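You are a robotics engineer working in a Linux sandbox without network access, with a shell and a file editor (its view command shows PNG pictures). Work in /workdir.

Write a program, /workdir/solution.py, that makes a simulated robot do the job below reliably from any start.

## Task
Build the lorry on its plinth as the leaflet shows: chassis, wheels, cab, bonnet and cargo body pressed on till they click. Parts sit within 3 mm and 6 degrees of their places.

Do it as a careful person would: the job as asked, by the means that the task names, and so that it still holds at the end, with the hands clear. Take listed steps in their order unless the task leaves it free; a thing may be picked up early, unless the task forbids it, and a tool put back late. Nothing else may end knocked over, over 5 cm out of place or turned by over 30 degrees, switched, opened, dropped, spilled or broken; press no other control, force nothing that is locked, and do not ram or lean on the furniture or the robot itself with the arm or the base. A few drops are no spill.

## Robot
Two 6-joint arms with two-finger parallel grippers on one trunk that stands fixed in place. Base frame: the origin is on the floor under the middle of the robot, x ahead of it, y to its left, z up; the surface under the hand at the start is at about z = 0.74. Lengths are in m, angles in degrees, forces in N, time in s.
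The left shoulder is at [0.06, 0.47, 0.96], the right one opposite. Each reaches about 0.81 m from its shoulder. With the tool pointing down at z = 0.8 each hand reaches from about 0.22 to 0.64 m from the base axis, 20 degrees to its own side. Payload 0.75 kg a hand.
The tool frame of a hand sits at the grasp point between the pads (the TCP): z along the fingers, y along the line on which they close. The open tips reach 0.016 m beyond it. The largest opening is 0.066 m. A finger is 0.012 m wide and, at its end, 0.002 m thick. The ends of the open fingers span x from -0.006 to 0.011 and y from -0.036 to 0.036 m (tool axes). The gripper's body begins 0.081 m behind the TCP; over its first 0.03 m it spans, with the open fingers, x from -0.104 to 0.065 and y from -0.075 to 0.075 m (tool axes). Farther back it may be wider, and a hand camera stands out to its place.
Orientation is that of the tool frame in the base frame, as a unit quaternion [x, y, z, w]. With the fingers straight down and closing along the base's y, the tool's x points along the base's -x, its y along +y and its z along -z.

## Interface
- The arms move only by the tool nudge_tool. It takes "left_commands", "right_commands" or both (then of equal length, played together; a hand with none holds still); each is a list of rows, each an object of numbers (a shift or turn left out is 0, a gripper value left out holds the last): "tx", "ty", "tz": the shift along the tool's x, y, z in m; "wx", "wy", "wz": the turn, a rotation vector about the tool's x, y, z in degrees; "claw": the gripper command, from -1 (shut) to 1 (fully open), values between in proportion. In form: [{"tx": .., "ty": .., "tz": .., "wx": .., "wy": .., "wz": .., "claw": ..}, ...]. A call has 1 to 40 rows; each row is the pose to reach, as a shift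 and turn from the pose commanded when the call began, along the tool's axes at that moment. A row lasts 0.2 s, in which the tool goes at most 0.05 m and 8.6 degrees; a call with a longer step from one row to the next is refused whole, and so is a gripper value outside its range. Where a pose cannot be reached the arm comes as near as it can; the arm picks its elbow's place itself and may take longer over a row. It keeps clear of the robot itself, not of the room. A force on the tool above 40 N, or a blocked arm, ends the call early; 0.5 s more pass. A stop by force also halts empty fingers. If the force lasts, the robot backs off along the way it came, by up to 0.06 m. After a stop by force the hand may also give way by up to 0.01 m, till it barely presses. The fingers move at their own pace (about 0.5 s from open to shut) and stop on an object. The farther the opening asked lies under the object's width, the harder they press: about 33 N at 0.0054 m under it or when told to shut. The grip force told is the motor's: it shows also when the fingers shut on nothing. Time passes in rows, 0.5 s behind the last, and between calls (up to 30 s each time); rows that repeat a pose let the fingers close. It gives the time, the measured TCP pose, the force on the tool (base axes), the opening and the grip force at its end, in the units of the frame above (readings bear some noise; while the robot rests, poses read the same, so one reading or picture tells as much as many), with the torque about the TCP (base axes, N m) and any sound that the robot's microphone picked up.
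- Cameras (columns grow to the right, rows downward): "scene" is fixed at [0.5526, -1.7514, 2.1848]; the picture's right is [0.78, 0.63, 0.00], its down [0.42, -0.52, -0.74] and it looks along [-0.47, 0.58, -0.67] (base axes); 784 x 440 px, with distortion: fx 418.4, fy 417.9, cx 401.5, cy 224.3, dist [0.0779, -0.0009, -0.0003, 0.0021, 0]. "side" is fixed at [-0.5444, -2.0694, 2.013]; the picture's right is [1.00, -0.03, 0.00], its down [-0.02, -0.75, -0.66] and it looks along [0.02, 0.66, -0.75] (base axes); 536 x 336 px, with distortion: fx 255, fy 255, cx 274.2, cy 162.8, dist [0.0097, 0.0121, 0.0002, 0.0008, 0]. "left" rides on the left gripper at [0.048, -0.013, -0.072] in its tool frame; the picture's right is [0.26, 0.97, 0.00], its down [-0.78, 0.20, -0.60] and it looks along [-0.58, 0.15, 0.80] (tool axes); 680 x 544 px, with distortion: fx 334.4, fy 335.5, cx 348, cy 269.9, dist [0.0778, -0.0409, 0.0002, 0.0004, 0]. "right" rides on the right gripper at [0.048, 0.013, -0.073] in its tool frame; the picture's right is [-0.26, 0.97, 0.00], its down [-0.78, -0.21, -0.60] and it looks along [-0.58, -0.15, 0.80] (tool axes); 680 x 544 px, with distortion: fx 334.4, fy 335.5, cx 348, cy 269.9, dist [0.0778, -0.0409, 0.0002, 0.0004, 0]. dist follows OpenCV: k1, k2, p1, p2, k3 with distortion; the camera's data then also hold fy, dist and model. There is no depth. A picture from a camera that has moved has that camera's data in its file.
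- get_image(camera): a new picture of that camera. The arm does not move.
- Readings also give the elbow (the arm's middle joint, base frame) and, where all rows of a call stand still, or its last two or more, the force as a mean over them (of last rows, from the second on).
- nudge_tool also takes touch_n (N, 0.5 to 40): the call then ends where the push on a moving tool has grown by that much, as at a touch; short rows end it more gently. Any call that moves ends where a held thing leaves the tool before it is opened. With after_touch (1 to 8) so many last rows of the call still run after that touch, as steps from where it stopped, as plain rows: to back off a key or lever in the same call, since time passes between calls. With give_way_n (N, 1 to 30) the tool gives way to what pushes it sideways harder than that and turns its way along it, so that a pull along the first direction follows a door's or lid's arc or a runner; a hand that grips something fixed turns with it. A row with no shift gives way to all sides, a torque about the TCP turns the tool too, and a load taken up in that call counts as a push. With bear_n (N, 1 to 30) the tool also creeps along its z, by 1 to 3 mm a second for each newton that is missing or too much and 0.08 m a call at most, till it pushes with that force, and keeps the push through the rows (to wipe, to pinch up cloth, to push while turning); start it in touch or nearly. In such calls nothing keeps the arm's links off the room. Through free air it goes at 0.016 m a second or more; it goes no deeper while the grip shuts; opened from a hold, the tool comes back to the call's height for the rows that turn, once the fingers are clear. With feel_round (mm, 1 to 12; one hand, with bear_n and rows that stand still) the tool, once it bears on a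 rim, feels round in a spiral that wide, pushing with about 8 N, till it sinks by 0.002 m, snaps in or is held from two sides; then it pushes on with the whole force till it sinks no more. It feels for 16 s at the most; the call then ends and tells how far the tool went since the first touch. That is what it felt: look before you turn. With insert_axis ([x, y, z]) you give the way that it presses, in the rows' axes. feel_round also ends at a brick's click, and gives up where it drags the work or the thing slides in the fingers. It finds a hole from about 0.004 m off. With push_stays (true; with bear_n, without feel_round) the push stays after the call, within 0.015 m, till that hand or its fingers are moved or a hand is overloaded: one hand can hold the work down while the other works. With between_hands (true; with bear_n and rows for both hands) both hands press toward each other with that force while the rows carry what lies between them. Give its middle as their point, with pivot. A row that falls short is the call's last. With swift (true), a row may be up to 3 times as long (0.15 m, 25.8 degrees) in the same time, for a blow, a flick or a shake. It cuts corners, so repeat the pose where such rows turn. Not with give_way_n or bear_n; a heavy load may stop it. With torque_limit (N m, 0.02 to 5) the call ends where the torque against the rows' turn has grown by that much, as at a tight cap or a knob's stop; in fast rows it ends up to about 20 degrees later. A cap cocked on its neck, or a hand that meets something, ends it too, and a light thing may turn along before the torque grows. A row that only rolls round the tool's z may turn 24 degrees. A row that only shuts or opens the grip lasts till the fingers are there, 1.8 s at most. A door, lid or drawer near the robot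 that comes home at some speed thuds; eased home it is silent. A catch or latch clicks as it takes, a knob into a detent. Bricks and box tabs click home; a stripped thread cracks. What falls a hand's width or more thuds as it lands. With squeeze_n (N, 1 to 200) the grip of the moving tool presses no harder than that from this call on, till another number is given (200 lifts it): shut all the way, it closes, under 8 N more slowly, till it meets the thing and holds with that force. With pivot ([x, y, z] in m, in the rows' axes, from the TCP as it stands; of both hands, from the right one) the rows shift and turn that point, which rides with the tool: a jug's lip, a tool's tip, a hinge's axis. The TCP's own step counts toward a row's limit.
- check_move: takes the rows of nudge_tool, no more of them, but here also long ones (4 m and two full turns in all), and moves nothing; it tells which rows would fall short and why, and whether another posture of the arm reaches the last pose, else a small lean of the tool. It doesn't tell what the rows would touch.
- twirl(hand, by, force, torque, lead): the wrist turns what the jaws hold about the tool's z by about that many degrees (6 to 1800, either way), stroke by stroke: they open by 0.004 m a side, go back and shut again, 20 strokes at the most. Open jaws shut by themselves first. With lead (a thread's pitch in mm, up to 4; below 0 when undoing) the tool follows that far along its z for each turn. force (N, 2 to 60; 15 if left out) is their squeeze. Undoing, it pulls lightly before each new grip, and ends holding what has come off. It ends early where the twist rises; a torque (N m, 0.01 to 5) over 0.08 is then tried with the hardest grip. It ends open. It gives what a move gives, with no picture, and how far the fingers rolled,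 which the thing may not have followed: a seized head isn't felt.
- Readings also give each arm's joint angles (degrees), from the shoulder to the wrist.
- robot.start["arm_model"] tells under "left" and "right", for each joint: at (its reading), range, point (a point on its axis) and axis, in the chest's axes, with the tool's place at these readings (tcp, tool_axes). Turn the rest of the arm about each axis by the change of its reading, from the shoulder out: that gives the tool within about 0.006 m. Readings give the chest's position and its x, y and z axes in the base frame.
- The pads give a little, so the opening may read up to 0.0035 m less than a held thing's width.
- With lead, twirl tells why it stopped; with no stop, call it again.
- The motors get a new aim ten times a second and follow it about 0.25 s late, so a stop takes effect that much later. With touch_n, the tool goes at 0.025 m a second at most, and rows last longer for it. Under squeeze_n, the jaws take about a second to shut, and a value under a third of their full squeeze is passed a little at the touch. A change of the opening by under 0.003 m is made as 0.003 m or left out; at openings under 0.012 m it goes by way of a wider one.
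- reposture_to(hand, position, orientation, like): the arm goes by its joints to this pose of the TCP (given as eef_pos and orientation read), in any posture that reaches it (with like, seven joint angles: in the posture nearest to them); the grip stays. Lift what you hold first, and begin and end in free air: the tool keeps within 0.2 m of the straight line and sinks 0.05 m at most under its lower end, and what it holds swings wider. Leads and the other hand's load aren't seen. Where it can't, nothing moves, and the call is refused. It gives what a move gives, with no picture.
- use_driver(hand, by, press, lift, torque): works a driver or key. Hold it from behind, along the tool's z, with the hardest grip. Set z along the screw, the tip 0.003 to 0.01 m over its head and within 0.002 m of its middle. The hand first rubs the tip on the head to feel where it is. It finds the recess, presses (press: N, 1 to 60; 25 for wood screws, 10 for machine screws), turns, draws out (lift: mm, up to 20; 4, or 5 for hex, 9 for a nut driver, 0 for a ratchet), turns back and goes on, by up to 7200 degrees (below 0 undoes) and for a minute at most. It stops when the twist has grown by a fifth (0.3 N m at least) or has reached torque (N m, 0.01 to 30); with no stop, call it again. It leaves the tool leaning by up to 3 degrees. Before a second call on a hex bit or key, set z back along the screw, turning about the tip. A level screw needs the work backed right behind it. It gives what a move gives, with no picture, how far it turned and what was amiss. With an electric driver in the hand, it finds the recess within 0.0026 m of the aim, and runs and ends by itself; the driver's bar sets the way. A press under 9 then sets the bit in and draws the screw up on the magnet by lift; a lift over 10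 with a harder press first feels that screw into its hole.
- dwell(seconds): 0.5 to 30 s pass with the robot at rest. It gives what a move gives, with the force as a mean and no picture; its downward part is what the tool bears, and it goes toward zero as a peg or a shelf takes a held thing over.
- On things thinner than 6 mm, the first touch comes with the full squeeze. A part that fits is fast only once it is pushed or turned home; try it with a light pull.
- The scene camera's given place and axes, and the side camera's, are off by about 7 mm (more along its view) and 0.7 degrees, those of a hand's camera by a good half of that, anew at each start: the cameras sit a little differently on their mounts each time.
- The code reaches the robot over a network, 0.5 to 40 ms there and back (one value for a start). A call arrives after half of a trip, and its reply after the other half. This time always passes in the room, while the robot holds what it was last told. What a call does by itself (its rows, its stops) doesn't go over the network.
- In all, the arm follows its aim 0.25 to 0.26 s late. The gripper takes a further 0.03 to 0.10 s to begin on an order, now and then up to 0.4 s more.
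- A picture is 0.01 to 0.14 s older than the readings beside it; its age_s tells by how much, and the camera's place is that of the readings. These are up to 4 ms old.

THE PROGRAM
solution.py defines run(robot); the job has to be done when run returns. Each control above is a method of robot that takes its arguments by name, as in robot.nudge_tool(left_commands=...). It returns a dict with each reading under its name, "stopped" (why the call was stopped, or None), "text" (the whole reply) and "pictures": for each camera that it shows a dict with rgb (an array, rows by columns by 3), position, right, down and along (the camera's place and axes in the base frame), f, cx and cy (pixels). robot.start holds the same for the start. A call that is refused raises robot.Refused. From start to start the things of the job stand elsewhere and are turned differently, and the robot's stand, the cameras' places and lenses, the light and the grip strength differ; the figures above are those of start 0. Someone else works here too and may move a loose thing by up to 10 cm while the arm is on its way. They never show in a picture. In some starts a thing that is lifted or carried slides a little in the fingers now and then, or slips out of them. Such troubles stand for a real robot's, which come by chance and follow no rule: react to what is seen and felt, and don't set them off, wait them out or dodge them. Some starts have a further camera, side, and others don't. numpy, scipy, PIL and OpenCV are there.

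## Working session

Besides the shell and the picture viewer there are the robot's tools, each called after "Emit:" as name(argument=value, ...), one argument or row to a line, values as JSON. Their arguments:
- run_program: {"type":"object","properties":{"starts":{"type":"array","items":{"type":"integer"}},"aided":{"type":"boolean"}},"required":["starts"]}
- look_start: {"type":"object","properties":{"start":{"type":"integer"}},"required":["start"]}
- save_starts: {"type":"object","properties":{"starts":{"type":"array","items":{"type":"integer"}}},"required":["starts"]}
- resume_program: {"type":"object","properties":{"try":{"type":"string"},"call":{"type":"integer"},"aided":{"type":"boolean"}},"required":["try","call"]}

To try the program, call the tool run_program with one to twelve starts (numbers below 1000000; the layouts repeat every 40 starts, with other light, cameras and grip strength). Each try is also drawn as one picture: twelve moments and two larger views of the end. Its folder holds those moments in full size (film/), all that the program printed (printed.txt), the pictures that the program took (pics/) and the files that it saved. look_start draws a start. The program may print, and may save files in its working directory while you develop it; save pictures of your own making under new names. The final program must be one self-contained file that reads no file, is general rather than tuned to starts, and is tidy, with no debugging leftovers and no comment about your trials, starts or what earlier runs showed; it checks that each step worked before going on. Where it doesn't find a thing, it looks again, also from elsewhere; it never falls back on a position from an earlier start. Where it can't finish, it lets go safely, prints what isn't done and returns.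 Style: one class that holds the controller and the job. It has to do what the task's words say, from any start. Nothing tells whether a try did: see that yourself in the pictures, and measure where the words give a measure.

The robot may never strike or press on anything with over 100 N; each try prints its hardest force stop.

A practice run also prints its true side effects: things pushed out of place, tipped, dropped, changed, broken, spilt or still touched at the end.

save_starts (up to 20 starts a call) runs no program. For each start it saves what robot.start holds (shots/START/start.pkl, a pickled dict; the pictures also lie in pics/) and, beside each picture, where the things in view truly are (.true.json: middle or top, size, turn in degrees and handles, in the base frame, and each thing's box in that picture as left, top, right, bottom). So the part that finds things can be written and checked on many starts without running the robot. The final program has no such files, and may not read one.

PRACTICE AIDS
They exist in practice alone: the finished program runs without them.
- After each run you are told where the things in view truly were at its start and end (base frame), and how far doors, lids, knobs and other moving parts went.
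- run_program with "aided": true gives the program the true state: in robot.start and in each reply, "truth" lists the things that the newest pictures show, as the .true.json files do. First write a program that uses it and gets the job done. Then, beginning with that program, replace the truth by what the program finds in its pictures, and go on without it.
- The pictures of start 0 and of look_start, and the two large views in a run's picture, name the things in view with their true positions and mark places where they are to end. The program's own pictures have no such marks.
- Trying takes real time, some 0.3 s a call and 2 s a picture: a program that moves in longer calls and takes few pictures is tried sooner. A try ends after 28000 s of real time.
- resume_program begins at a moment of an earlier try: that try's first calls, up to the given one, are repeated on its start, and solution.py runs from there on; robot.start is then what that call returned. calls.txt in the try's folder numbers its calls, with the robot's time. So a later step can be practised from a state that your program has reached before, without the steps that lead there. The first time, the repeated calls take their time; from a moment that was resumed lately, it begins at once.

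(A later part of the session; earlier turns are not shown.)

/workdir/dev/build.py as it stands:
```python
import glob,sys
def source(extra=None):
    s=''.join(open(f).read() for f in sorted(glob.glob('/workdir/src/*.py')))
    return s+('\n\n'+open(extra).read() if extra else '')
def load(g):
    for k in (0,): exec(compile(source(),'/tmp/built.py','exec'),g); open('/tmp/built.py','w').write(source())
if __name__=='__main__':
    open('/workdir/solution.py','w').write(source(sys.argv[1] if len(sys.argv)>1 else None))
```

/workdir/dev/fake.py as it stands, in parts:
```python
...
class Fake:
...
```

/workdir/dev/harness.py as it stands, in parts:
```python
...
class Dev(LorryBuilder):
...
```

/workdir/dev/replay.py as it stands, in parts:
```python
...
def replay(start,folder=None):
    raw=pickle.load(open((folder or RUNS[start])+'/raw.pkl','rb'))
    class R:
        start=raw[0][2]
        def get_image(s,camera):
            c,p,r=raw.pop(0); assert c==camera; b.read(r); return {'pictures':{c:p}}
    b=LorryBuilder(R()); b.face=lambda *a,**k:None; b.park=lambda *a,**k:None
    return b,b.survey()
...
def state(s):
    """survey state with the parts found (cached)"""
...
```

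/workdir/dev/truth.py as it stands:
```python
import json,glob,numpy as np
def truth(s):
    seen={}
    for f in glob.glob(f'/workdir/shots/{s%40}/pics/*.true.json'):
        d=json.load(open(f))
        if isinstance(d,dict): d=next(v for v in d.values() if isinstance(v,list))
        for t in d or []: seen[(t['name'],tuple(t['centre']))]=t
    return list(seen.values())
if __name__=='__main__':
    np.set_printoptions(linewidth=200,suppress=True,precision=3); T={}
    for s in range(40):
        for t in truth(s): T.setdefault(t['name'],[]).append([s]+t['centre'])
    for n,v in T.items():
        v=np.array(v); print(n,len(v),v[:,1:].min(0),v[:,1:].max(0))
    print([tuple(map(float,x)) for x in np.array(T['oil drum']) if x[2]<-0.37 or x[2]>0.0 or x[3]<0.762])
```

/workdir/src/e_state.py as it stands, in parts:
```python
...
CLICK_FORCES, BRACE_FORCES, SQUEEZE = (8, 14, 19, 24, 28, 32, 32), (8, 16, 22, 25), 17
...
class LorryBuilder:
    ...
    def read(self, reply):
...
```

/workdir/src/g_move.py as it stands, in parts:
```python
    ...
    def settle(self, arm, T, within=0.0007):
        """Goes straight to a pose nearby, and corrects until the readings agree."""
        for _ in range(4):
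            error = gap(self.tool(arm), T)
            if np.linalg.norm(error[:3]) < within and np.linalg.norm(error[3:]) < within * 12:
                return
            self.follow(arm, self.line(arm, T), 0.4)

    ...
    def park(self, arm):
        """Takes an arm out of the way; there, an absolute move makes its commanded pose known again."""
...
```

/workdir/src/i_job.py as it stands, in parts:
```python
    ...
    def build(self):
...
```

```bash
cd /workdir; cat src/g_move.py
```

```text
    # ------------------------------------------------------------ moving

    def play(self, tracks):
        """Sends (arm, commanded poses) tracks in step; tells whether they ran to their end."""
        length = max(len(poses) for _, poses in tracks)
        for begin in range(0, length, 40):
            rows, ends = {}, []
            for arm, poses in tracks:
                poses = [poses[min(k, len(poses) - 1)] for k in range(begin, min(begin + 40, length))]
                shifts = [gap(arm.command, T) * ([1] * 3 + [180 / np.pi] * 3) for T in poses]
                rows[arm.name + '_commands'] = [
                    dict(zip(('tx', 'ty', 'tz', 'wx', 'wy', 'wz'), map(float, v)), claw=arm.claw) for v in shifts]
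                ends.append(poses[-1])
            self.read(self.robot.nudge_tool(**rows))
            text, stopped = self.reply['text'], self.reply['stopped']
            for (arm, _), end in zip(tracks, ends):
                arm.command = arm.reading if stopped else end
                arm.adrift |= bool(stopped) or 'out of reach' in text
            if stopped:
                return False
        return True

    def drive(self, tracks):
        """Plays tracks that have to run to their end."""
        if not self.play([(arm, self.bridged(arm.command, poses)) for arm, poses in tracks]):
            raise RuntimeError(self.reply['stopped'])

    def lead(self, arm, q, drift):
        """How far the command has to lead soft joints that drift up (1), down (-1) or not at all."""
        sag = np.array([[[0, 0.85, 0.2, 0.2, 0.2, 0]], [[0, 0.3, 0.2, 0.2, 0.2, 0]]]) * gravity_load(arm.side, q)
        falling, rising = arm.lag[:, None] - sag
        return (rising + falling) / 2 + drift * (rising - falling) / 2

    def track(self, arm, waypoints, pace, force=np.zeros(3)):
        """Commanded poses that take the readings through the waypoints, and the joints' drift at the end."""
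        path = [arm.q]
        for q in waypoints:
            tools = forward(arm.side, np.linspace(path[-1], q, 9)).tool
            strides = np.linalg.norm(np.reshape([gap(A, B) for A, B in zip(tools, tools[1:])], (-1, 2, 3)), axis=2)
            path += list(np.linspace(path[-1], q, int(8 * (strides / [0.032, 0.11]).max() / pace) + 2)[1:])
        drifts = [np.zeros(6)]
        for change in np.diff(path, axis=0):
            drifts.append(np.clip(drifts[-1] + change / 0.1, -1, 1))
        path, drifts = np.array(path[1:] + path[-1:] * 2), np.array(drifts[1:] + drifts[-1:] + drifts[:1])
        commands = path + self.lead(arm, path, drifts) + give(arm.side, path, force, TIP_CORNERS.mean(0))
        return forward(arm.side, commands).tool, drifts[-2]

    @staticmethod
    def bridged(start, poses):
        """The poses, with others in between wherever a row would be too long."""
        rows = [start]
        for T in poses:
            last, v = rows[-1], gap(rows[-1], T)
            count = int(max(np.linalg.norm(v[:3]) / 0.048, np.linalg.norm(v[3:]) / 0.145)) + 1
            rows += [last @ step(v * k / count) for k in range(1, count + 1)]
        return rows[1:]

    def follow(self, arm, waypoints, pace=1.0, learn=True):
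        poses, drift = self.track(arm, waypoints, pace)
        self.drive([(arm, poses)])
        if learn:
            arm.lag += 0.3 * np.clip(waypoints[-1] - arm.q, -0.4, 0.4) * np.array([drift == -1, drift == 1])

    def line(self, arm, T):
        """Waypoints of the straight way to T, as far as the arm reaches."""
        start = self.tool(arm)
        v = gap(start, T)
        count = int(np.linalg.norm(v[:3]) / 0.012) + 1
        q = self.joints(arm, np.array([start @ step(v * k / count) for k in range(1, count + 1)]))
        return list(q[np.cumprod(joint_room(q) > -4) > 0]) or [arm.q]

    def settle(self, arm, T, within=0.0007):
        """Goes straight to a pose nearby, and corrects until the readings agree."""
        for _ in range(4):
            error = gap(self.tool(arm), T)
            if np.linalg.norm(error[:3]) < within and np.linalg.norm(error[3:]) < within * 12:
                return
            self.follow(arm, self.line(arm, T), 0.4)

    def open_to(self, arm, width):
        arm.claw = float(np.clip(2 * width / FULL_OPENING - 1, -1, 1))
        self.drive([(arm, [arm.command] * 2)])

    def park(self, arm):
        """Takes an arm out of the way; there, an absolute move makes its commanded pose known again."""
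        if arm.command is not None and np.abs(arm.q - PARK).max() > 4:
            self.travel(arm, PARK)
        if arm.adrift:
            arm.command, arm.adrift = forward(arm.side, PARK).tool, False
            self.read(self.robot.reposture_to(
                hand=arm.name, position=arm.command[:3, 3].tolist(), like=np.insert(PARK, 2, 0).tolist(),
                orientation=Rotation.from_matrix(arm.command[:3, :3]).as_quat().tolist()))

    def exert(self, arm, T, force, point):
        """Pushes with a point of the tool, so that the tool keeps the pose T for all that its joints give."""
        q = self.joints(arm, T)[None]
        bend = give(arm.side, q, force, point)
        command = forward(arm.side, q + bend + self.lead(arm, q, np.clip(bend / 0.2, -1, 1))).tool[0]
        self.drive([(arm, [arm.command @ step(gap(arm.command, command) / 2), command, command])])

    def push(self, arm, way, point, forces):
        """Pushes along a way, harder and harder, till it clicks or gives way; level pushes slant down, never up."""
        start, extra, sounds = self.tool(arm), np.zeros(3), self.snaps + self.pops
        slanted = way - Z * 0.25 * (1 + way[2])
        for force in forces:
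            shift = self.tool(arm)[:3, 3] - start[:3, 3]
            if self.snaps + self.pops > sounds or np.linalg.norm(shift) > 0.008:
                break
            self.exert(arm, pose(way * (shift @ way)) @ start, slanted * force + extra, point)
            extra = np.clip(extra + 0.6 * np.clip(slanted * force + arm.force, -5, 5), -10, (10, 10, -10 * way[2]))

    def lean(self, arm, degrees):
        """Sets the joints' aims so far from where they would rest."""
        q = arm.q[None]
        way = gap(arm.command, forward(arm.side, q + self.lead(arm, q, 0) + degrees).tool[0])
        shares = np.linspace(0, 1, int(np.linalg.norm(way[:3]) / 0.012) + 2)[1:]
        self.drive([(arm, [arm.command @ step(way * share) for share in shares])])

    def band(self, arm):
        """The middle and the half width of the leads within which an arm's joints stick."""
        middle, edge = self.lead(arm, np.array([arm.q] * 2), np.c_[0:2])
        return middle, 0.85 * (edge - middle)

    def steer(self, arm, point, wanted, bias):
        """The plain shift of the command that makes the sticking joints move a point as wanted, and their changes."""
        rates, (middle, half) = point_rates(arm.side, arm.q, point), self.band(arm)
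        lead, shift = np.clip(joints_for(arm.side, arm.command) - arm.q - middle - bias, -half, half), np.zeros(3)
        for reach in (0.002, 0.001, 0.0005, 0.0002):
            shifts = shift + reach * self.scatter
            leads = lead + shifts @ np.linalg.inv(rates)[:, :3].T
            changes = leads - (1 - CREEPING) * np.clip(leads, -half, half)
            errors = (changes @ rates.T - np.r_[wanted, 0, 0, 0]) * np.repeat([1, 0.04], 3)
            k = ((errors ** 2).sum(1) + 0.01 * (shifts ** 2).sum(1)).argmin()
            shift = shifts[k]
        return shift, changes[k]

    def creep(self, arm, T, point, way, entry):
        """Edges a point of the tool along a way to where it is at T; where it catches, from entry on, it circles."""
        heading = np.linalg.solve(point_rates(arm.side, arm.q, point), np.r_[way, 0, 0, 0])
        self.lean(arm, self.band(arm)[1] * np.clip(heading * 0.03, -0.8, 0.8))
        across, bias, offset, mark, stuck, free = np.linalg.svd(way[None])[2][1:], 0.0, 0.0, np.inf, 0, 0.0
        for _ in range(160):
            error, q = apply(T, point) - apply(self.tool(arm), point), arm.q
            left, lead, stuck = error @ way, (arm.command - arm.reading)[:3, 3] @ way, stuck + 1
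            aside, clear, inside = error - way * left, left > entry + 0.002, left < entry - 0.003
            if left < mark - 0.0007:
                offset = -aside if stuck > 9 and not clear else offset
                free = lead if left > entry or mark > 1 else min(lead, free + 0.001)
                mark, stuck = left, 0
            angle = np.sqrt(5.5 * max(stuck - 7, 0)) * (not clear)
            self.trace(left, aside, (lead - free) * 1000, -arm.force @ way, stuck)
            if left < -0.001 or left < 0.0015 and stuck > 3 or angle > 15 or stuck > 15 and (clear or not entry):
                break
            aside = aside + offset + np.array([np.cos(angle), np.sin(angle)]) @ across * angle * 0.00013
            ahead = 0.0014 if inside else 0.001 * np.clip(1.5 - np.linalg.norm(aside) / 0.001, 0.4, 1)
            shift, changes = self.steer(arm, point, aside * (0.25 if inside else 0.5) + way * ahead, bias)
            excess = lead + shift @ way - free - (0.007 if clear or inside else 0.003) - 0.0001 * stuck
            self.drive([(arm, [pose(shift - way * max(excess, 0)) @ arm.command])])
            bias = np.clip(bias + 0.3 * (changes - arm.q + q), -0.4, 0.4)
        self.drive([(arm, [pose(way * min(free - lead, 0)) @ arm.command])])

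    # ------------------------------------------------------------ keeping clear

    def limbs(self, arm, q=None):
        """An arm's fingers, hand and forearm as obstacles."""
        q = arm.q if q is None else q
        chain = forward(arm.side, q + self.misreading(arm, q))
        along = Rotation.align_vectors([chain.points[3] - chain.points[2]], [Z])[0].as_matrix()
        return self.fingers(chain.tool, arm.width) + [
            (self.forms['hand'], chain.tool), (self.forms['forearm'], pose(chain.points[2], along))]

    def obstacles(self, but=()):
        return self.furniture + [self.platform] + self.items(but)

    def hand_balls(self, width):
        """The hand as balls in the tool's axes; they grow with the distance from the fingertips."""
        finger = self.finger_skin + Y * width / 2
        points = np.vstack([finger, finger * [1, -1, 1], self.hand_skin])
        return points, np.interp(-points[:, 2], [0.0, 0.04, 0.1], [0, 0.002, 0.006])

    def room(self, arm, q, width, items, limit=0.008, load=None):
        """The least gap between the items and an arm, with the body that it holds, at each of many readings."""
        chain = forward(arm.side, q + self.misreading(arm, q))
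        points, radii = self.hand_balls(width)
        if load:
            extra = apply(load.T, load.form.points[load.form.lottery < 0.25])
            points, radii = np.vstack([points, extra]), np.r_[radii, np.zeros(len(extra))]
        forearms = pose(chain.points[:, 2], chain.axes[:, 3, :, None] * -arm.side * Z)
        return np.minimum(clearance(items, chain.tool, points, radii, limit),
                          clearance(items, forearms, np.linspace(0 * Z, FOREARM * Z, 8), 0.04, limit))

    def route(self, arm, q):
        """Waypoints of the lowest clear way to a reading; none where there is no such way."""
        items, options = self.obstacles([arm.held]) + self.limbs(self.other(arm)), []
        for height in (0, 0.05, 0.1, 0.16, 0.22):
            top = max(self.tool(arm)[2, 3], self.tool(arm, q)[2, 3]) + height
            route = [arm.q] + [self.raised(arm, end, top) for end in (arm.q, q) if height] + [q]
            path = np.vstack([np.linspace(a, b, int(np.abs(b - a).max() / 1.5) + 2) for a, b in zip(route, route[1:])])
            gaps = self.room(arm, path, arm.width, items, 0.025, arm.held)
            tips = self.tool(arm, path)[:, :3, 3]
            wanted = np.minimum(*[gaps[k] - 0.002 + 0.15 * np.linalg.norm(tips - tips[k], axis=1) for k in (0, -1)])
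            if gaps.min() > min(gaps[0], gaps[-1], 0.002) - 0.001:
                options.append(((gaps - np.minimum(wanted, 0.024)).min(), route))
                if options[-1][0] > 0:
                    break
        return max(options, key=lambda option: option[0])[1][1:] if options else []

    def travel(self, arm, q):
        route = self.route(arm, q)
        if not route:
            self.follow(arm, self.route(arm, PARK) or self.fail('no clear way'))
        self.follow(arm, route or self.route(arm, q) or self.fail('no clear way'))

    def raised(self, arm, q, level):
        """A reading with the tool above where it is at q: straight up as far as it reaches, then from the shoulder."""
        T = self.tool(arm, q)
        for share in (1, 0.7, 0.4, 0):
            higher = self.joints(arm, pose(Z * share * (level - T[2, 3])) @ T)
            if joint_room(higher) > -3 and np.abs(higher - q).max() < 50:
                break
        reach = np.hypot(T[0, 3] - 0.06, T[1, 3] - 0.47 * arm.side)
        return higher - np.eye(6)[1] * np.degrees((1 - share) * (level - T[2, 3]) / reach)

    def face(self, arm, target, sights, turned=0.0, avoid=()):
        """Makes the camera look at a point, by the cheapest sight that the arm can take; tells whether it could."""
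        lens, tools, costs = arm.mount @ pose(rotation=turn(X, 16)), [], []
        for direction, distance, cost in sights:
            rolls = Rotation.align_vectors([direction], [Z])[0].as_matrix() @ about(Z, np.arange(0, 360, 15))
            tools += list(pose(target - direction * distance, rolls) @ inverse(lens))
            costs += [cost] * len(rolls)
        q = self.joints(arm, np.array(tools))
        costs = costs + 0.7 * np.abs(q[:, 3]) + 0.5 * np.abs(q[:, 5] - turned) + 1e4 * (joint_room(q) < 4)
        items = self.obstacles([arm.held]) + self.limbs(self.other(arm)) + list(avoid)
        for some in np.array_split(np.argsort(costs)[:(costs < 1e4).sum()], 20):
            clear = some[self.room(arm, q[some], arm.width, items, 0.03, arm.held) > 0.029] if len(some) else some
            route = self.route(arm, q[clear[0]]) if len(clear) else []
            if route:
                self.follow(arm, route)
                return True
        return False

    def watch(self, holder, carrier, T):
        """Brings the free hand to where it sees a part go onto its carrier at T; returns the arms that see it."""
        arm, body, spot = self.other(holder), holder.held, (T @ holder.held.T)[:3, 3]
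        marks = [apply(self.where(thing), thing.form.points) for thing in (body, carrier)]
        marks = [points[np.argsort(np.linalg.norm(points - spot, axis=1) * self.random.random(len(points)))[:120]]
                 for points in marks]
        items, own = self.items() + self.limbs(holder), unit(spot - (T @ holder.mount)[:3, 3])
        directions = [turn(Z, heading) @ turn(Y, dip) @ X for heading in range(0, 360, 20) for dip in (22, 36, 50)]
        merits = []
        for direction in directions:
            eye = spot - direction * 0.2
            shown = [(cast(items, eye, unit(points - eye)).t > np.linalg.norm(points - eye, axis=1) - 0.001).mean()
                     for points in marks]
            merits.append(np.sqrt(np.prod(np.add(shown, 0.01))) * (0.3 + np.linalg.norm(np.cross(direction, own))))
        sights = [(direction, distance, 300 * (1 - merit / max(merits)) + 900 * distance)
                  for direction, merit in zip(directions, merits) for distance in (0.17, 0.21, 0.26, 0.32)]
        ahead = [limb for back in (0, HOVER) for limb in self.limbs(holder, self.joints(holder, T @ pose(-Z * back)))]
        self.open_to(arm, FULL_OPENING)
        return [holder, arm] if self.face(arm, spot, sights, avoid=ahead) else [holder]

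    def back_off(self, arm):
        """Draws the hand back along its fingers or upward, whichever is clearer."""
        T, items = self.tool(arm), self.obstacles([arm.held])
        ways = [self.line(arm, pose(way * HOVER) @ T) for way in (-T[:3, 2], unit(Z - T[:3, 2]), Z)]
        gaps = [self.room(arm, np.array(way), arm.width, items, 0.002, arm.held).min() + 1e-4 * len(way) for way in ways]
        self.follow(arm, ways[int(np.argmax(gaps))], 0.3, learn=False)
```

```bash
cd /workdir; cat src/e_state.py
```

```text
# ---------------------------------------------------------------- the controller and the job

# How far an arm may be off: its joints' zeros, their sag, its camera's seat, and its joints in the present posture.
CALIBRATION = np.radians([1.5, 1, 1, 2.5, 2, 2.5] + [0.01, 0.5, 0.5, 0.3, 0.3, 0.01] + [0.17] * 3 + [0.4] * 3 + [0.12] * 6)
VIEW_NOISE = np.array([0.0003] * 3 + [0.001] * 3)
# How a part slips in the fingers, a slab slides and a part tumbles: millimetres and degrees.
SLIP, SLIDE, TUMBLE = np.array([[[4, 0.4, 4], [2, 16, 2]], [[10, 10, 0.1], [0.02, 0.02, 3]], [[3, 3, 3], [8, 8, 8]]])
GOOD_FIT = 0.45
WIDE_FIT = ((20, (10, 6, 4)), (9, (3, 2)), (4, (1.4, 1)))
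WIDEST_FIT = ((32, (18, 12, 8)),) + WIDE_FIT
FINE_FIT = ((10, (5, 3, 2)), (4, (1.4, 1)))
# Views of the left mat, mirrored for the right one: offset, direction, distance and the wrist's spin.
MAT_VIEWS = [((0, 0, 0), (0.4, 0, -1), 0.44, 0), ((0, 0, 0), (0.3, -0.4, -1), 0.38, 100), ((0, 0.02, 0), (0.35, 0.2, -1), 0.38, -100),
             ((0.07, 0.05, 0), (0.35, 0, -1), 0.29, 0), ((-0.07, 0.04, 0), (-0.1, 0, -1), 0.29, 0),
             ((0, -0.23, 0), (0.35, -0.55, -1), 0.38, 40)]
LARGE = 0.09
# Rounds of a search by colours: how many points of a part count, how many poses are kept and how far they are varied.
SIFTINGS = [(30, 120, 0.12), (60, 60, 0.06), (60, 30, 0.03), (150, 16, 0.015), (150, 12, 0.008)]
HOVER, LIFT, PICK_PLAY, DROP_PLAY = 0.045, 0.03, 0.005, 0.0
REGRASP_COST, HANDOVER_COST, EASY_MEETING, AWKWARD = 7, 3, 4, 5
# Views of one spot: direction, mirrored for the right arm, and the wrist's spin.
SPOT_VIEWS = [((0.35, 0, -1), 0), ((0.2, -0.6, -1), 100), ((-0.1, 0.45, -1), -100)]
CLICK_FORCES, BRACE_FORCES, SQUEEZE = (8, 14, 19, 24, 28, 32, 32), (8, 16, 22, 25), 17
PARK = np.array([0, -22, 118, 0, 80, 0.0])


class LorryBuilder:
    """Finds the parts with the hand cameras, and fits them one by one in the leaflet's order."""

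    def __init__(self, robot):
        self.robot = robot
        self.forms = {kind: shape(solids) for kind, solids in kit_solids().items()}
        self.forms.update(blade=shape(finger_solids()[:1]), knuckle=shape(finger_solids()[1:], 0.1),
                          hand=shape(hand_solids(), 9),
                          forearm=shape([box(span(45), span(45), (0, 300), 'finger')], 9))
        for name, side in (('left', 1), ('right', -1)):
            self.forms.update({name + ' mat': shape(mat_solids(side)), name + ' stands': shape(mat_solids(side)[1:], 9)})
        self.platform = shape([box((-400, 180), span(600), (600, 840), 'finger')], 9), np.eye(4)
        self.furniture = [(shape(solids, 9), pose((0.34, 0.32, TABLE))) for solids in furniture_solids()]
        self.table = self.furniture[0]
        self.finger_skin = np.vstack([skin(finger_solids()[:1], 3.5), skin(finger_solids()[1:], 10)])
        self.hand_skin = skin(hand_solids(), 14)
        self.hand_corners = (points := self.hand_balls(0.01)[0])[ConvexHull(points).vertices]
        for kind in PINCHES:
            form = self.forms[kind]
            form.aspects, form.rests, form.grasps = aspects(form), rests(form, kind in ROUND), self.grasps(kind)
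        self.covariance = np.diag(np.tile(CALIBRATION, 2) ** 2)
        self.pokes = downward_turns()
        self.bodies, self.mats, self.parts, self.plinth = [], [], [], None
        self.snaps, self.pops, self.random = 0, 0, np.random.default_rng(0)
        self.scatter = np.vstack([np.zeros(3), self.random.normal(size=(400, 3))])
        self.arms = self.left, self.right = [
            Record(name=name, side=side, slot=slot, calibration=np.zeros(24), mount=camera_mount(side), command=None,
                   lag=np.array([[-0.15, -1.5, -0.45, -0.1, -0.3, -0.2], [0.15, -0.05, 0.4, 0.1, 0.2, 0.2]]),
                   q=PARK, parent=None, claw=1.0, held=None, grip=0.0, adrift=True)
            for name, side, slot in (('left', 1, 0), ('right', -1, 24))]
        for arm in self.arms:
            tools = offering_poses()
            costs = self.awkwardness(arm, tools, 0 * Z) + 8 * (tools[:, 2, 3] - tools[0, 2, 3])
            arm.offers = tools[costs < 6], costs[costs < 6]
        self.read(robot.start)

    # ------------------------------------------------------------ what is known: arms, cameras and bodies

    def read(self, reply):
        self.reply = reply
        for sound in re.findall(r'heard:.*', reply['text']):
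            self.snaps += sound.count('snap') + sound.count('click')
            self.pops += sound.count('pop')
        for arm in self.arms:
            turned = Rotation.from_quat(reply[arm.name + '_orientation']).as_matrix()
            arm.reading = pose(reply[arm.name + '_eef_pos'], turned)
            q = fused(arm.side, arm.reading, np.delete(reply[arm.name + '_joint angles'], 2) - JOINT_ZERO)
            self.fade(arm, np.linalg.norm(q - arm.q))
            arm.q, arm.width, arm.force = q, reply[arm.name + '_gripper_width'], np.array(reply[arm.name + '_force'])

    def fade(self, arm, degrees):
        """Forgets an arm's error in its last posture as it moves away from that."""
        k, kept = arm.slot + np.arange(18, 24), np.exp(-degrees / 60)
        arm.calibration[18:] *= kept
        self.covariance[k] *= kept
        self.covariance[:, k] *= kept
        self.covariance[k, k] += (1 - kept ** 2) * CALIBRATION[18:] ** 2

    @staticmethod
    def fail(reason):
        raise RuntimeError(reason)

    def other(self, arm):
        return self.right if arm is self.left else self.left

    def misreading(self, arm, q):
        zero, sag, _, present = np.degrees(arm.calibration).reshape(4, 6)
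        return zero + sag * gravity_load(arm.side, q) + present

    def tool(self, arm, q=None):
        """Where the tool truly is at a reading."""
        q = arm.q if q is None else q
        return forward(arm.side, q + self.misreading(arm, q)).tool

    def joints(self, arm, T):
        """The reading at which the tool truly is at T."""
        q = joints_for(arm.side, T)
        return q - self.misreading(arm, q)

    def add_body(self, kind):
        body = Record(kind=kind, form=self.forms[kind], slot=len(self.covariance), parent=None, T=np.eye(4),
                      found=False, hidden=False, sure=False, fitted=False, clicked=False, score=0.0, seen=0, shunned=0.0, home=None)
        self.covariance = block_diag(self.covariance, np.eye(6))
        self.bodies.append(body)
        return body

    def doubt(self, body, millimetres, degrees):
        """Restarts a body's uncertainty, in its parent's axes."""
        k = slice(body.slot, body.slot + 6)
        self.covariance[k], self.covariance[:, k] = 0, 0
        self.covariance[k, k] = np.diag(np.r_[np.ones(3) * millimetres / 1000, np.radians(np.ones(3) * degrees)] ** 2)

    def shake(self, body, millimetres, degrees):
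        """Adds to a body's uncertainty."""
        k = np.arange(6) + body.slot
        self.covariance[k, k] += np.r_[np.ones(3) * millimetres / 1000, np.radians(np.ones(3) * degrees)] ** 2

    def where(self, thing):
        """The pose of a body, or of an arm's tool."""
        if not hasattr(thing, 'form'):
            return self.tool(thing)
        return thing.T if thing.parent is None else self.where(thing.parent) @ thing.T

    def rides(self, thing, carrier):
        return thing is not None and (thing is carrier or self.rides(thing.parent, carrier))

    def middle(self, body):
        return apply(self.where(body), centre(body.form))

    def attach(self, body, parent):
        """Lets a body ride on an arm, on another body or on nothing from now on."""
        T = self.where(body)
        body.parent, body.T = parent, np.eye(4)
        body.T = inverse(self.where(body)) @ T
        for arm in self.arms:
            arm.held = body if arm is parent else None if arm.held is body else arm.held

    def items(self, but=()):
        return [(b.form, self.where(b)) for b in self.bodies if b.found and not any(b is other for other in but)]

    def correct(self, change):
        for arm in self.arms:
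            arm.calibration += change[arm.slot:arm.slot + 24]
        for body in self.bodies:
            pivot = pose(apply(body.T, centre(body.form)))
            body.T = pivot @ step(change[body.slot:body.slot + 6]) @ inverse(pivot) @ body.T

    # ------------------------------------------------------------ looking

    def look(self, arms):
        """A view from each of the arms, once they are at rest."""
        self.read(self.robot.dwell(seconds=0.5))
        views = list(map(develop, [self.robot.get_image(camera=arm.name)['pictures'][arm.name] for arm in arms]))
        for arm, view in zip(arms, views):
            view.arm, view.q, view.opening, view.other = arm, arm.q, arm.width, self.limbs(self.other(arm))
            view.error, view.noise, view.camera = np.zeros(6), VIEW_NOISE, None
            fingers = np.median(view.tones[-100:-40, np.r_[10:60, -60:-10]], (0, 1))
            view.cast[1:] = (fingers - TONES[PAINTS.index('finger')])[1:]
        return views

    def camera(self, view):
        if view.camera is not None:
            return view.camera
        return self.tool(view.arm, view.q) @ step(view.error) @ view.arm.mount @ step(view.arm.calibration[12:18])

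    def fingers(self, T, opening):
        return [(self.forms[name], T @ pose(Y * flip * opening / 2, np.diag([1, flip, 1])))
                for flip in (1, -1) for name in ('blade', 'knuckle')]

    def scene(self, view, column=0, size=0):
        """All that a view shows, in the camera's axes, and (with size) how it moves there as the state changes."""
        arm, to_camera = view.arm, inverse(self.camera(view))
        tool = inverse(arm.mount @ step(arm.calibration[12:18]))
        items = self.fingers(tool, view.opening) + [(form, to_camera @ T) for form, T in view.other + [self.table]]
        owners = [arm, None, arm] + [None] * (len(items) - 3)
        for body in self.bodies:
            if body.found and not body.hidden:
                items.append((body.form, tool @ body.T if body.parent is arm else to_camera @ self.where(body)))
                owners.append(body)
        if not size:
            return items, owners
        on_hand = np.zeros((6, size))
        on_hand[:, arm.slot + 12:arm.slot + 18] = -np.eye(6)
        in_room = on_hand - adjoint(to_camera) @ self.arm_rates(arm, view.q, size)
        in_room[:, column:column + 6] = -adjoint(tool)
        rates = []
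        for owner, (_, T) in zip(owners, items):
            rates.append(on_hand if self.rides(owner, arm) else in_room)
            while owner is not None and owner is not arm:
                own = np.zeros((6, size))
                if hasattr(owner, 'form'):
                    T = T @ inverse(owner.T)
                    own[:, owner.slot:owner.slot + 6] = adjoint(T @ pose(apply(owner.T, centre(owner.form))))
                else:
                    own = adjoint(to_camera) @ self.arm_rates(owner, owner.q, size)
                rates[-1], owner = rates[-1] + own, owner.parent
        return items, owners, rates

    def arm_rates(self, arm, q, size):
        chain, rates = forward(arm.side, q + self.misreading(arm, q)), np.zeros((6, size))
        twists = np.c_[np.cross(chain.points, chain.axes), chain.axes].T
        rates[:, arm.slot:arm.slot + 24] = np.c_[twists, twists * gravity_load(arm.side, q), np.zeros((6, 6)), twists]
        return rates

    def balance(self, view):
        """Takes the picture's exposure and colour cast from the surfaces that should show in it."""
        uv = pixel_grid((0, 0), view.size, 16)
        paint = cast(self.scene(view)[0], np.zeros(3), sight(view, uv)).paint
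        known = np.isin(paint, [PAINTS.index(name) for name in ('mat', 'slate', 'olive', 'tan')]) & usable(view, uv)
        if known.sum() > 30:
            view.cast = np.median(sample(view.tones, uv[known]) - TONES[paint[known]], 0)

    def edge_terms(self, views, reach, only):
        """For each view and thing in it: its edge points' candidates, and how they move with the state."""
        terms, first = [], len(self.covariance)
        for k, view in enumerate(views):
            items, owners, rates = self.scene(view, first + 6 * k, first + 6 * len(views))
            chosen = [i for i, owner in enumerate(owners) if owner is not None and (only is None or self.rides(owner, only))]
            edges = outline(view, items, chosen, 3.0)
            if len(edges.uv):
                offsets, merits = edge_candidates(view, edges, reach)
                motion = edge_rates(view, edges)
                terms += [Record(owner=owners[i], offsets=offsets[m], merits=merits[m], motion=motion[m], rates=rates[i])
                          for i, m in ((i, edges.item == i) for i in chosen) if m.any()]
        return terms

    def adjust(self, views, schedule=FINE_FIT, only=None):
        """Fits the arms' calibration and all poses, or only one body's pose, to the edges in the views."""
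        first = len(self.covariance)
        prior = block_diag(self.covariance, *[np.diag(view.noise ** 2) for view in views])
        moved = np.concatenate([np.zeros(first)] + [view.error for view in views])
        free = np.arange(len(prior)) if only is None else only.slot + np.arange(6)
        information = np.linalg.inv(prior[np.ix_(free, free)])
        for reach, blurs in schedule:
            for view in views if only is None else ():
                self.balance(view)
            terms, change = self.edge_terms(views, reach, only), np.zeros(len(prior))
            for blur in np.repeat(blurs, 3):
                matrix, pull = information.copy(), -information @ moved[free]
                for term in terms:
                    aim, term.trust = assign(term.offsets, term.merits, term.motion @ (term.rates @ change), blur)
                    weights = term.trust * np.clip(term.trust.mean() * 6 - 1.2, 0.02, 1) / blur ** 2 / (1 + len(aim) / 80)
                    rates, weighted = term.rates[:, free], term.motion.T * weights
                    matrix += rates.T @ (weighted @ term.motion @ rates)
                    pull += rates.T @ (weighted @ aim)
                change[free] = np.linalg.solve(matrix, pull)
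            self.correct(change)
            moved += change
            for view, error in zip(views, moved[first:].reshape(-1, 6)):
                view.error = error.copy()
        if only is None:
            self.covariance = np.linalg.inv(matrix)[:first, :first]
        for body in self.bodies if only is None else [only]:
            trust = np.concatenate([np.zeros(0)] + [term.trust for term in terms if self.rides(term.owner, body)])
            kept = 0 if only else max(1 - len(trust) / 100, 0)
            body.seen, body.score = len(trust), kept * body.score + (1 - kept) * trust.sum() / (len(trust) + 1)

    def search(self, body, views):
        """Fits a body from other poses near its own, and keeps one that is clearly better."""
        held = any(body is arm.held for arm in self.arms)
        spread = SLIP if held else TUMBLE if body.kind in PINCHES else SLIDE
        pivot, start = pose(PINCH_POINT if held else apply(body.T, centre(body.form))), body.T
        best = 1.15 * max(body.score, 0.38 * (spread is SLIDE)) ** 2 * body.seen, start
        self.doubt(body, *spread)
        for shift, angles in self.random.normal(size=(10, 2, 3)) * spread:
            body.T = pivot @ step(np.r_[shift / 1000, np.radians(angles)]) @ inverse(pivot) @ start
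            self.adjust(views, WIDE_FIT, only=body)
            best = max(best, (body.score ** 2 * body.seen, body.T), key=lambda fit: fit[0])
            if body.score > GOOD_FIT + 0.05 and best[1] is body.T:
                break
        body.T = best[1]
        self.doubt(body, *spread / 3)

    def observe(self, arms, schedule=FINE_FIT, suspects=()):
        """Fits all to a view from each of the arms; suspects that fit badly are tried in other poses."""
        views = self.look(arms)
        for view in views:
            view.noise = VIEW_NOISE / 5
            self.fade(view.arm, 1)
        self.adjust(views, schedule)
        for body in suspects:
            if body.score < GOOD_FIT and body.seen > 40:
                self.search(body, views)
                self.adjust(views)
        for view in views:
            view.camera = self.camera(view)
        return views
```

```bash
cd /workdir; cat src/f_find.py
```

```text
    # ------------------------------------------------------------ finding things

    def match_slab(self, view, body, paint, around, radius):
        """The place near a point where a flat rectangular body covers the most of its colour in a view."""
        cell, half = 0.005, np.linalg.norm(body.form.high[:2]) + 0.005
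        count, inner = 2 * int((half + radius) / cell) + 1, 2 * int(half / cell) + 1
        ground = (pixel_grid((0, 0), (count, count), 1) - count // 2) * cell + around[:2]
        points = apply(inverse(self.camera(view)), np.c_[ground, np.full(len(ground), TABLE + 0.01)])
        uv = pixels(view, points)
        seen = sample(view.tones, uv.reshape(count, count, 2)).reshape(-1, 3)
        hit = cast(self.scene(view)[0][:4], np.zeros(3), unit(points))
        chroma = np.linalg.norm((seen - view.cast - TONES[PAINTS.index(paint)])[:, 1:], axis=1)
        votes = np.clip((0.16 - chroma) * 20, -1, 1) * (usable(view, uv) & (hit.item < 0) & (points[:, 2] > 0.05))
        best = None
        for yaw in np.arange(-12, 13, 1.5):
            local = np.abs((pixel_grid((0, 0), (inner, inner), 1) - inner // 2) * cell @ turn(Z, yaw)[:2, :2])
            beyond = (local - body.form.high[:2]).max(1)
            template = np.where(beyond < 0, 0.3 + (beyond > -0.025), -1.0 * (beyond < 0.02))
            scores = cv2.matchTemplate(np.float32(votes).reshape(count, -1), np.float32(template).reshape(inner, -1), cv2.TM_CCORR)
            _, score, _, at = cv2.minMaxLoc(scores)
            if best is None or score > best[0]:
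                best = score, pose(np.r_[around[:2] + (np.array(at) - len(scores) // 2) * cell, TABLE], turn(Z, yaw))
        return best[1]

    def refit(self, views, schedule):
        """Calibrates the views' arms afresh on the mats and the plinth."""
        cameras = [self.camera(view) for view in views]
        for view, camera in zip(views, cameras):
            k = slice(view.arm.slot, view.arm.slot + 24)
            view.arm.calibration[:], self.covariance[k], self.covariance[:, k] = 0, 0, 0
            self.covariance[k, k] = np.diag(CALIBRATION ** 2)
            view.error = gap(self.tool(view.arm, view.q), camera @ inverse(view.arm.mount))
        for body in self.bodies:
            self.doubt(body, (40, 40, 0.1), (0.02, 0.02, 5))
        self.adjust(views, schedule)

    def find_mat(self, arm):
        """Looks at an arm's mat from several sides, which also shows how far the arm's readings are off."""
        mat, views, mirror = self.add_body(arm.name + ' mat'), [], np.array([1, arm.side, 1])
        target = np.array([0.44, 0.06 + 0.28 * arm.side, TABLE])
        for offset, along, distance, turned in MAT_VIEWS:
            if not self.face(arm, target + offset * mirror, sights_along(along * mirror, distance), turned):
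                raise RuntimeError('no place to look from')
            view, = self.look([arm])
            place = self.match_slab(view, mat, 'mat', target, 0.16 if not views else 0.07 if len(views) < 3 else 0.02)
            if not views:
                mat.T, mat.found = place, True
            tool = self.tool(arm, view.q)
            view.error = gap(tool, mat.T @ inverse(place) @ tool) * (len(views) < 3)
            views.append(view)
            if len(views) <= 3:
                self.refit(views, WIDEST_FIT)
            target = mat.T[:3, 3]
            for _, T in self.furniture if arm is self.left else ():
                T[:2, 3] = target[:2]
        self.refit(views, WIDE_FIT)
        self.mats.append(mat)
        self.park(arm)
        return views

    def survey(self):
        """Finds the mats and the plinth; returns the views."""
        for arm in self.arms:
            self.park(arm)
        views = self.find_mat(self.left)
        self.mats[0].found = False
        views += self.find_mat(self.right)
        self.mats[0].found = True
        self.plinth = self.add_body('plinth')
        between = (self.mats[0].T + self.mats[1].T)[:3, 3] / 2
        self.plinth.T, self.plinth.found = self.match_slab(views[len(MAT_VIEWS) - 1], self.plinth, 'slate', between, 0.05), True
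        self.refit(views, WIDEST_FIT)
        self.plinth.sure = True
        return views

    def ground(self, places):
        """The height of the table, mat or plinth at each of many places."""
        height = np.full(len(places), TABLE)
        for slab in self.mats + [self.plinth]:
            over = (np.abs((places[:, :2] - slab.T[:2, 3]) @ slab.T[:2, :2]) < slab.form.high[:2]).all(1)
            height[over] = TABLE + slab.form.highs[0, 2]
        return height

    def mask(self, view, body=None):
        """Notes where a view shows bare backdrop, or strikes one more body out of that."""
        rays = sight(view, pixel_grid((0, 0), view.size, 2))
        items, owners = self.scene(view)
        if body:
            view.open &= cast([item for item, owner in zip(items, owners) if owner is body], np.zeros(3), rays).item < 0
            return
        hit = cast(items + [(form, inverse(self.camera(view)) @ T) for form, T in self.furniture[1:]], np.zeros(3), rays)
        fixed = [self.table[0]] + [body.form for body in self.mats + [self.plinth]]
        view.open = np.isin(hit.item, [k for k, ((form, _), owner) in enumerate(zip(items, owners))
                                       if any(form is other for other in fixed) or getattr(owner, 'fitted', False)])
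        view.backdrop = np.maximum(plausibility(view, hit.paint, 1.7) + 0.8, -2.6)

    def guesses(self, body, looks, places, askew):
        """The likeliest ways in which a part lies at one of the places, flat or askew on top of other things."""
        form, random, count = body.form, np.random.default_rng(0), 12000 * (1 + askew)
        turns, heights = map(np.array, zip(*form.rests))
        leans = int(form.size < LARGE and not askew)

        def poses(g):
            """Rows of x, y, yaw, rest, whether it leans on a slab's edge, height and two tilts, as middles and turns."""
            rest, arm = g[:, 3].astype(int), 0.3 * form.size * g[:, 4:5]
            levels = np.array([self.ground(g[:, :2] + arm * way) for way in ((0, 1), (0, -1), (-1, 0), (1, 0))])
            tilts = (levels[::2] - levels[1::2]).T * 2 / form.size + g[:, 6:]
            turned = Rotation.from_rotvec(np.c_[tilts, np.zeros(len(g))]).as_matrix() @ about(Z, g[:, 2]) @ turns[rest]
            return np.c_[g[:, :2], levels.mean(0) + heights[rest] + np.abs(g[:, 5])], turned

        points = np.c_[places, self.ground(places) + 0.012 + 0.03 * askew]
        hints = [sample(cv2.blur(maps.max(0), (5, 5)), pixels(view, apply(inverse(camera), points))[:, None] / 2)
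                 for view, maps, camera in looks]
        odds = np.mean(hints, 0).ravel() ** 2 + 1e-4
        spread = np.r_[form.size, form.size, 110, 0, 0, askew * np.array([0.08, 1.5, 1.5])]
        g = np.c_[places[random.choice(len(places), count, p=odds / odds.sum())], random.uniform(0, 360, count),
                  random.integers(0, len(turns), count), random.integers(0, 1 + leans, count),
                  random.normal(size=(count, 3)) * askew * [0.05, 0.2, 0.2]]
        for detail, keep, jitter in SIFTINGS[:2] * askew + SIFTINGS + [(150, 5 + 3 * leans, 0)]:
            middles, turned = poses(g)
            merits = sum(support(*look, form, middles, turned, detail) for look in looks) * (1 + 0.12 * (g[:, 3] == 0))
            order = np.argsort(-merits)
            g = g[order[distinct(body.kind, form.size, middles[order], turned[order], keep)]]
            if jitter:
                g = np.vstack([g, np.c_[g[:, :4], leans - g[:, 4], g[:, 5:]]]
                              + [g + random.normal(size=g.shape) * spread * jitter for _ in range(30)])
        return [pose(middle, R) @ pose(-centre(form)) for middle, R in zip(*poses(g))]

    def rate(self, body, looks, T, askew):
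        """Fits a part from a guessed pose, and rates the result by its colours and edges."""
        body.parent, body.T, body.found, large = None, T, True, body.form.size > LARGE
        self.doubt(body, *(((6, 6, 0.1), (0.05, 0.05, 6)) if large and not askew else ((4, 4, 2 + 2 * askew), (5, 5, 8))))
        self.adjust([look[0] for look in looks], WIDE_FIT if large or askew else FINE_FIT, only=body)
        colours = sum(coverage(view, maps, body.form, inverse(camera) @ body.T) for view, maps, camera in looks) / 12
        rating = max(colours, 0) * min(body.score / 0.55, 1) + (body.score - 0.3) * body.seen
        return Record(rating=rating * (1 + 0.02 * body.T[2, 2] - 0.05 * askew), colours=colours, score=body.score,
                      seen=body.seen, T=body.T)

    def identify(self, body, views, places=None, poses=(), askew=False):
        """Finds how a part lies, at one of the places or near some poses; returns the ratings of all distinct ways."""
        form, looks = body.form, [(view, evidence(view, body.form), self.camera(view)) for view in views]
        fits = [self.rate(body, looks, T, askew) for T in poses]
        for loosely in range(1 + askew) if places is not None else ():
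            fits += [self.rate(body, looks, T, loosely) for T in self.guesses(body, looks, places, loosely)]
        if places is not None:
            best = max(fits, key=lambda fit: fit.rating).T
            middle, variants = apply(best, centre(form)), best[:3, :3] @ QUARTER_TURNS
            restful = (variants[:, 2] @ np.array([R[2] for R, _ in form.rests]).T).max(1)
            variants = variants[restful >= min(0.85, restful.max() - 0.1)]
            colours = sum(support(*look, form, np.tile(middle, (len(variants), 1)), variants) for look in looks)
            likely = [k for k in np.argsort(-colours) if colours[k] > 0.6 * colours.max() or variants[k, 2, 2] > 0.85]
            turns = np.concatenate([[best[:3, :3]], variants[likely]])
            for k in distinct(body.kind, form.size, np.zeros((len(turns), 3)), turns, 8)[1:]:
                fits.append(self.rate(body, looks, pose(middle, turns[k]) @ pose(-centre(form)), askew))
        fits.sort(key=lambda fit: -fit.rating)
        poses = np.array([fit.T @ pose(centre(form)) for fit in fits])
        body.T, body.score, body.seen = fits[0].T, fits[0].score, fits[0].seen
        self.doubt(body, (2, 2, 1.5), (3, 3, 4))
        return [fits[k] for k in distinct(body.kind, form.size, poses[:, :3, 3], poses[:, :3, :3], 4)]

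    def places(self, around, radius):
        """Points on the table near a place."""
        grid = pixel_grid(around[:2] - radius, around[:2] + radius, 0.004)
        return grid[np.abs(grid[:, 0] - self.table[1][0, 3]) < 0.195]

    def judge(self, body, fits, margin):
        """Keeps a part as found if its best fit is good, and as sure if no other comes near."""
        body.found = fits[0].score > 0.35 and fits[0].colours > 0
        body.sure = body.found and (len(fits) == 1 or fits[1].rating < margin * fits[0].rating)

    def find_parts(self, views):
        """Finds the parts of the leaflet's steps on and around the mats, the large ones first."""
        self.parts = [self.add_body(kind) for kind, *_ in STEPS]
        for view in views:
            self.mask(view)
        for index in FINDING_ORDER:
            body, side = self.parts[index], int(index in ON_RIGHT_MAT)
            mat, own = self.mats[side], [view for view in views if view.arm is self.arms[side]]
            if index in STANDS:
                place, angle = STANDS[index]
                fits = self.identify(body, own, poses=[mat.T @ pose(np.array(place) / 1000, turn(X, angle))])
            else:
                fits = self.identify(body, own, self.places(mat.T[:3, 3], 0.26))
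            self.judge(body, fits, 0.88)
            body.sure &= body.kind != 'drum' or body.T[2, 2] > 0.9
            for view in views:
                self.mask(view, body)

    def free_arm(self, spot):
        """The nearer empty hand, opened, with the other one out of its way."""
        arm = self.left if spot[1] > 0 else self.right
        arm = self.other(arm) if arm.held else arm
        self.park(self.other(arm))
        self.open_to(arm, FULL_OPENING)
        return arm

    def look_round(self, spot, distance):
        """Views of a spot from three sides."""
        arm, views = self.free_arm(spot), []
        for along, turned in SPOT_VIEWS:
            if self.face(arm, spot, sights_along(np.array(along) * [1, arm.side, 1], distance), turned):
                views += self.observe([arm], WIDE_FIT)
                self.mask(views[-1])
        return views or self.fail('no place to look from')

    def check_ends(self, body, views):
        """Turns a drum's pose end for end unless its dark hole shows in the bottom rather than in the top."""
        arm, votes, circle = self.free_arm(self.middle(body)), 0, about(Z, np.arange(0, 360, 30)) @ X
        sights = [way for sign in (1, -1) for way in sights_along(sign * 0.9 * body.T[:3, 2] - Z, 0.15)]
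        if abs(body.T[2, 2]) < 0.8 and self.face(arm, self.middle(body), sights):
            views = views + self.observe([arm])
        for view in views:
            T = inverse(self.camera(view)) @ body.T
            for level, sign in ((0, 1), (body.form.high[2], -1)):
                points = apply(T, np.vstack([circle * 0.002, circle * 0.007]) + Z * level)
                facing, uv = sign * unit(points[0]) @ T[:3, 2], pixels(view, points)
                free = cast(self.scene(view)[0], np.zeros(3), unit(points)).t > np.linalg.norm(points, axis=1) - 0.002
                if facing > 0.25 and free.all() and usable(view, uv).all():
                    middle, rim = np.median(sample(view.tones, uv)[:, 0].reshape(2, -1), 1)
                    votes += sign * facing * (rim - middle - 0.12)
        self.note(f'ends {votes:.2f}')
        if votes < 0:
            body.T = body.T @ pose(Z * body.form.high[2], turn(X, 180))

    def locate(self, body):
        """Looks for a part where it was last, then all over the table, and makes sure of it from close by."""
        self.attach(body, None)
        last = np.r_[self.middle(body)[:2], TABLE + 0.02]
        for spot, radius in [(last, 0.14)] + [(slab.T[:3, 3], 0.28) for slab in self.mats + [self.plinth]]:
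            if not body.found:
                views = self.look_round(spot, 0.2 + 0.7 * radius)
                self.judge(body, self.identify(body, views, self.places(spot, radius), [body.T], True), 0)
            if body.found:
                spot, body.hidden = self.middle(body), True
                try:
                    views = self.look_round(spot, 0.13 + 0.6 * body.form.size)
                finally:
                    body.hidden = False
                self.judge(body, self.identify(body, views, self.places(spot, 0.02), [body.T], True), np.inf)
            if body.sure:
                return self.check_ends(body, views) if body.kind == 'drum' else None
        self.fail('the ' + body.kind + ' is nowhere to be seen')
```

```bash
cd /workdir; cat > dev/dry.py <<'EOF'
"""dry run of the job code on the kinematic fake (no vision): python3 dev/dry.py start..."""
exec(open('/workdir/dev/replay.py').read()); exec(open('/workdir/dev/harness.py').read())
from fake import Fake
os.chdir('/tmp')
for s in map(int,sys.argv[1:]):
    a=state(s); f=Fake(globals(),s); f.Refused=KeyError; f.held={}; t0=time.time()
    b=Dev(f); b.write=b.robot.log=(lambda t:None if t.startswith('  #') or any(w in t for w in(': before',': crept','  creep',': result','shoved')) else print(t[:150],flush=True))
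    for k in('bodies','mats','plinth','parts','covariance','table','furniture'): setattr(b,k,getattr(a,k))
    for x,y in zip(b.arms,a.arms): x.calibration=y.calibration; b.park(x)
    for p in b.bodies: p.sure=True; p.score=0.6
    b.observe=lambda *a,**k:None; b.survey=lambda:None; b.find_parts=lambda v:None
    seize,release,creep,open_to=b.seize,b.release,b.creep,b.open_to
    def sz(body,g): f.held[g.arm.name]=g.width-.001; return seize(body,g)
    def rl(arm,*a): f.held[arm.name]=0; return release(arm,*a)
    def cr(arm,T,*a): creep(arm,T,*a); b.settle(arm,T,1e-4)
    b.creep=cr; b.find_slab=lambda *a:None
    def ps(arm,way,point,forces): b.snaps+=forces is not BRACE_FORCES
    def loc(body): body.sure=body.found=True
    b.seize,b.release,b.push,b.locate=sz,rl,ps,loc; b.seated=lambda *a:True
    b.build(); print('START',s,'cpu %.0f'%(time.time()-t0),'sim %.0f'%f.t,'calls',f.calls)
EOF
ls dev/cache; (timeout 560 dev/py dry.py 13 > /tmp/d13.txt 2>&1 &) ; timeout 550 dev/py dry.py 6 > /tmp/d6.txt 2>&1; cat /tmp/d13.txt /tmp/d6.txt
```

```text
state11.pkl
state13.pkl
state3.pkl
state5.pkl
state6.pkl
    6 0 chassis: plan left 0.7 regrasp False hands 0 [-3.6  0.  30.5] [  0. 165.   0.]
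Traceback (most recent call last):
  File "/workdir/dev/dry.py", line 20, in <module>
    b.build(); print('START',s,'cpu %.0f'%(time.time()-t0),'sim %.0f'%f.t,'calls',f.calls)
    ~~~~~~~^^
  File "/tmp/built.py", line 2140, in build
    if not self.persist(lambda: self.fit(index), lambda: body.fitted, 6):
           ~~~~~~~~~~~~^^^^^^^^^^^^^^^^^^^^^^^^^^^^^^^^^^^^^^^^^^^^^^^^^
  File "/tmp/built.py", line 2120, in persist
    action()
    ~~~~~~^^
  File "/tmp/built.py", line 2140, in <lambda>
    if not self.persist(lambda: self.fit(index), lambda: body.fitted, 6):
                                ~~~~~~~~^^^^^^^
  File "/tmp/built.py", line 2091, in fit
    self.insert(index, grasp)
    ~~~~~~~~~~~^^^^^^^^^^^^^^
  File "/tmp/built.py", line 1988, in insert
    self.press_home(index, eyes)
    ~~~~~~~~~~~~~~~^^^^^^^^^^^^^
  File "/tmp/built.py", line 1959, in press_home
    self.relax(eyes[0], -up * 4)
    ^^^^^^^^^^
AttributeError: 'Dev' object has no attribute 'relax'. Did you mean: 'relay'?
    6 survey: shove right mat [-40.   -0.4  -0. ] [0. 0. 0.]
Traceback (most recent call last):
  File "/workdir/dev/dry.py", line 20, in <module>
    b.build(); print('START',s,'cpu %.0f'%(time.time()-t0),'sim %.0f'%f.t,'calls',f.calls)
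    ~~~~~~~^^
  File "/tmp/built.py", line 2135, in build
    self.draw_mat(self.parts)
    ~~~~~~~~~~~~~^^^^^^^^^^^^
  File "/tmp/built.py", line 2056, in draw_mat
    self.shove(mat, goal)
    ~~~~~~~~~~^^^^^^^^^^^
  File "<string>", line 52, in shove
  File "/tmp/built.py", line 1744, in shove
    self.withdraw(arm, normal)
    ~~~~~~~~~~~~~^^^^^^^^^^^^^
  File "/tmp/built.py", line 1678, in withdraw
    self.relax(arm)
    ^^^^^^^^^^
AttributeError: 'Dev' object has no attribute 'relax'. Did you mean: 'relay'?
```

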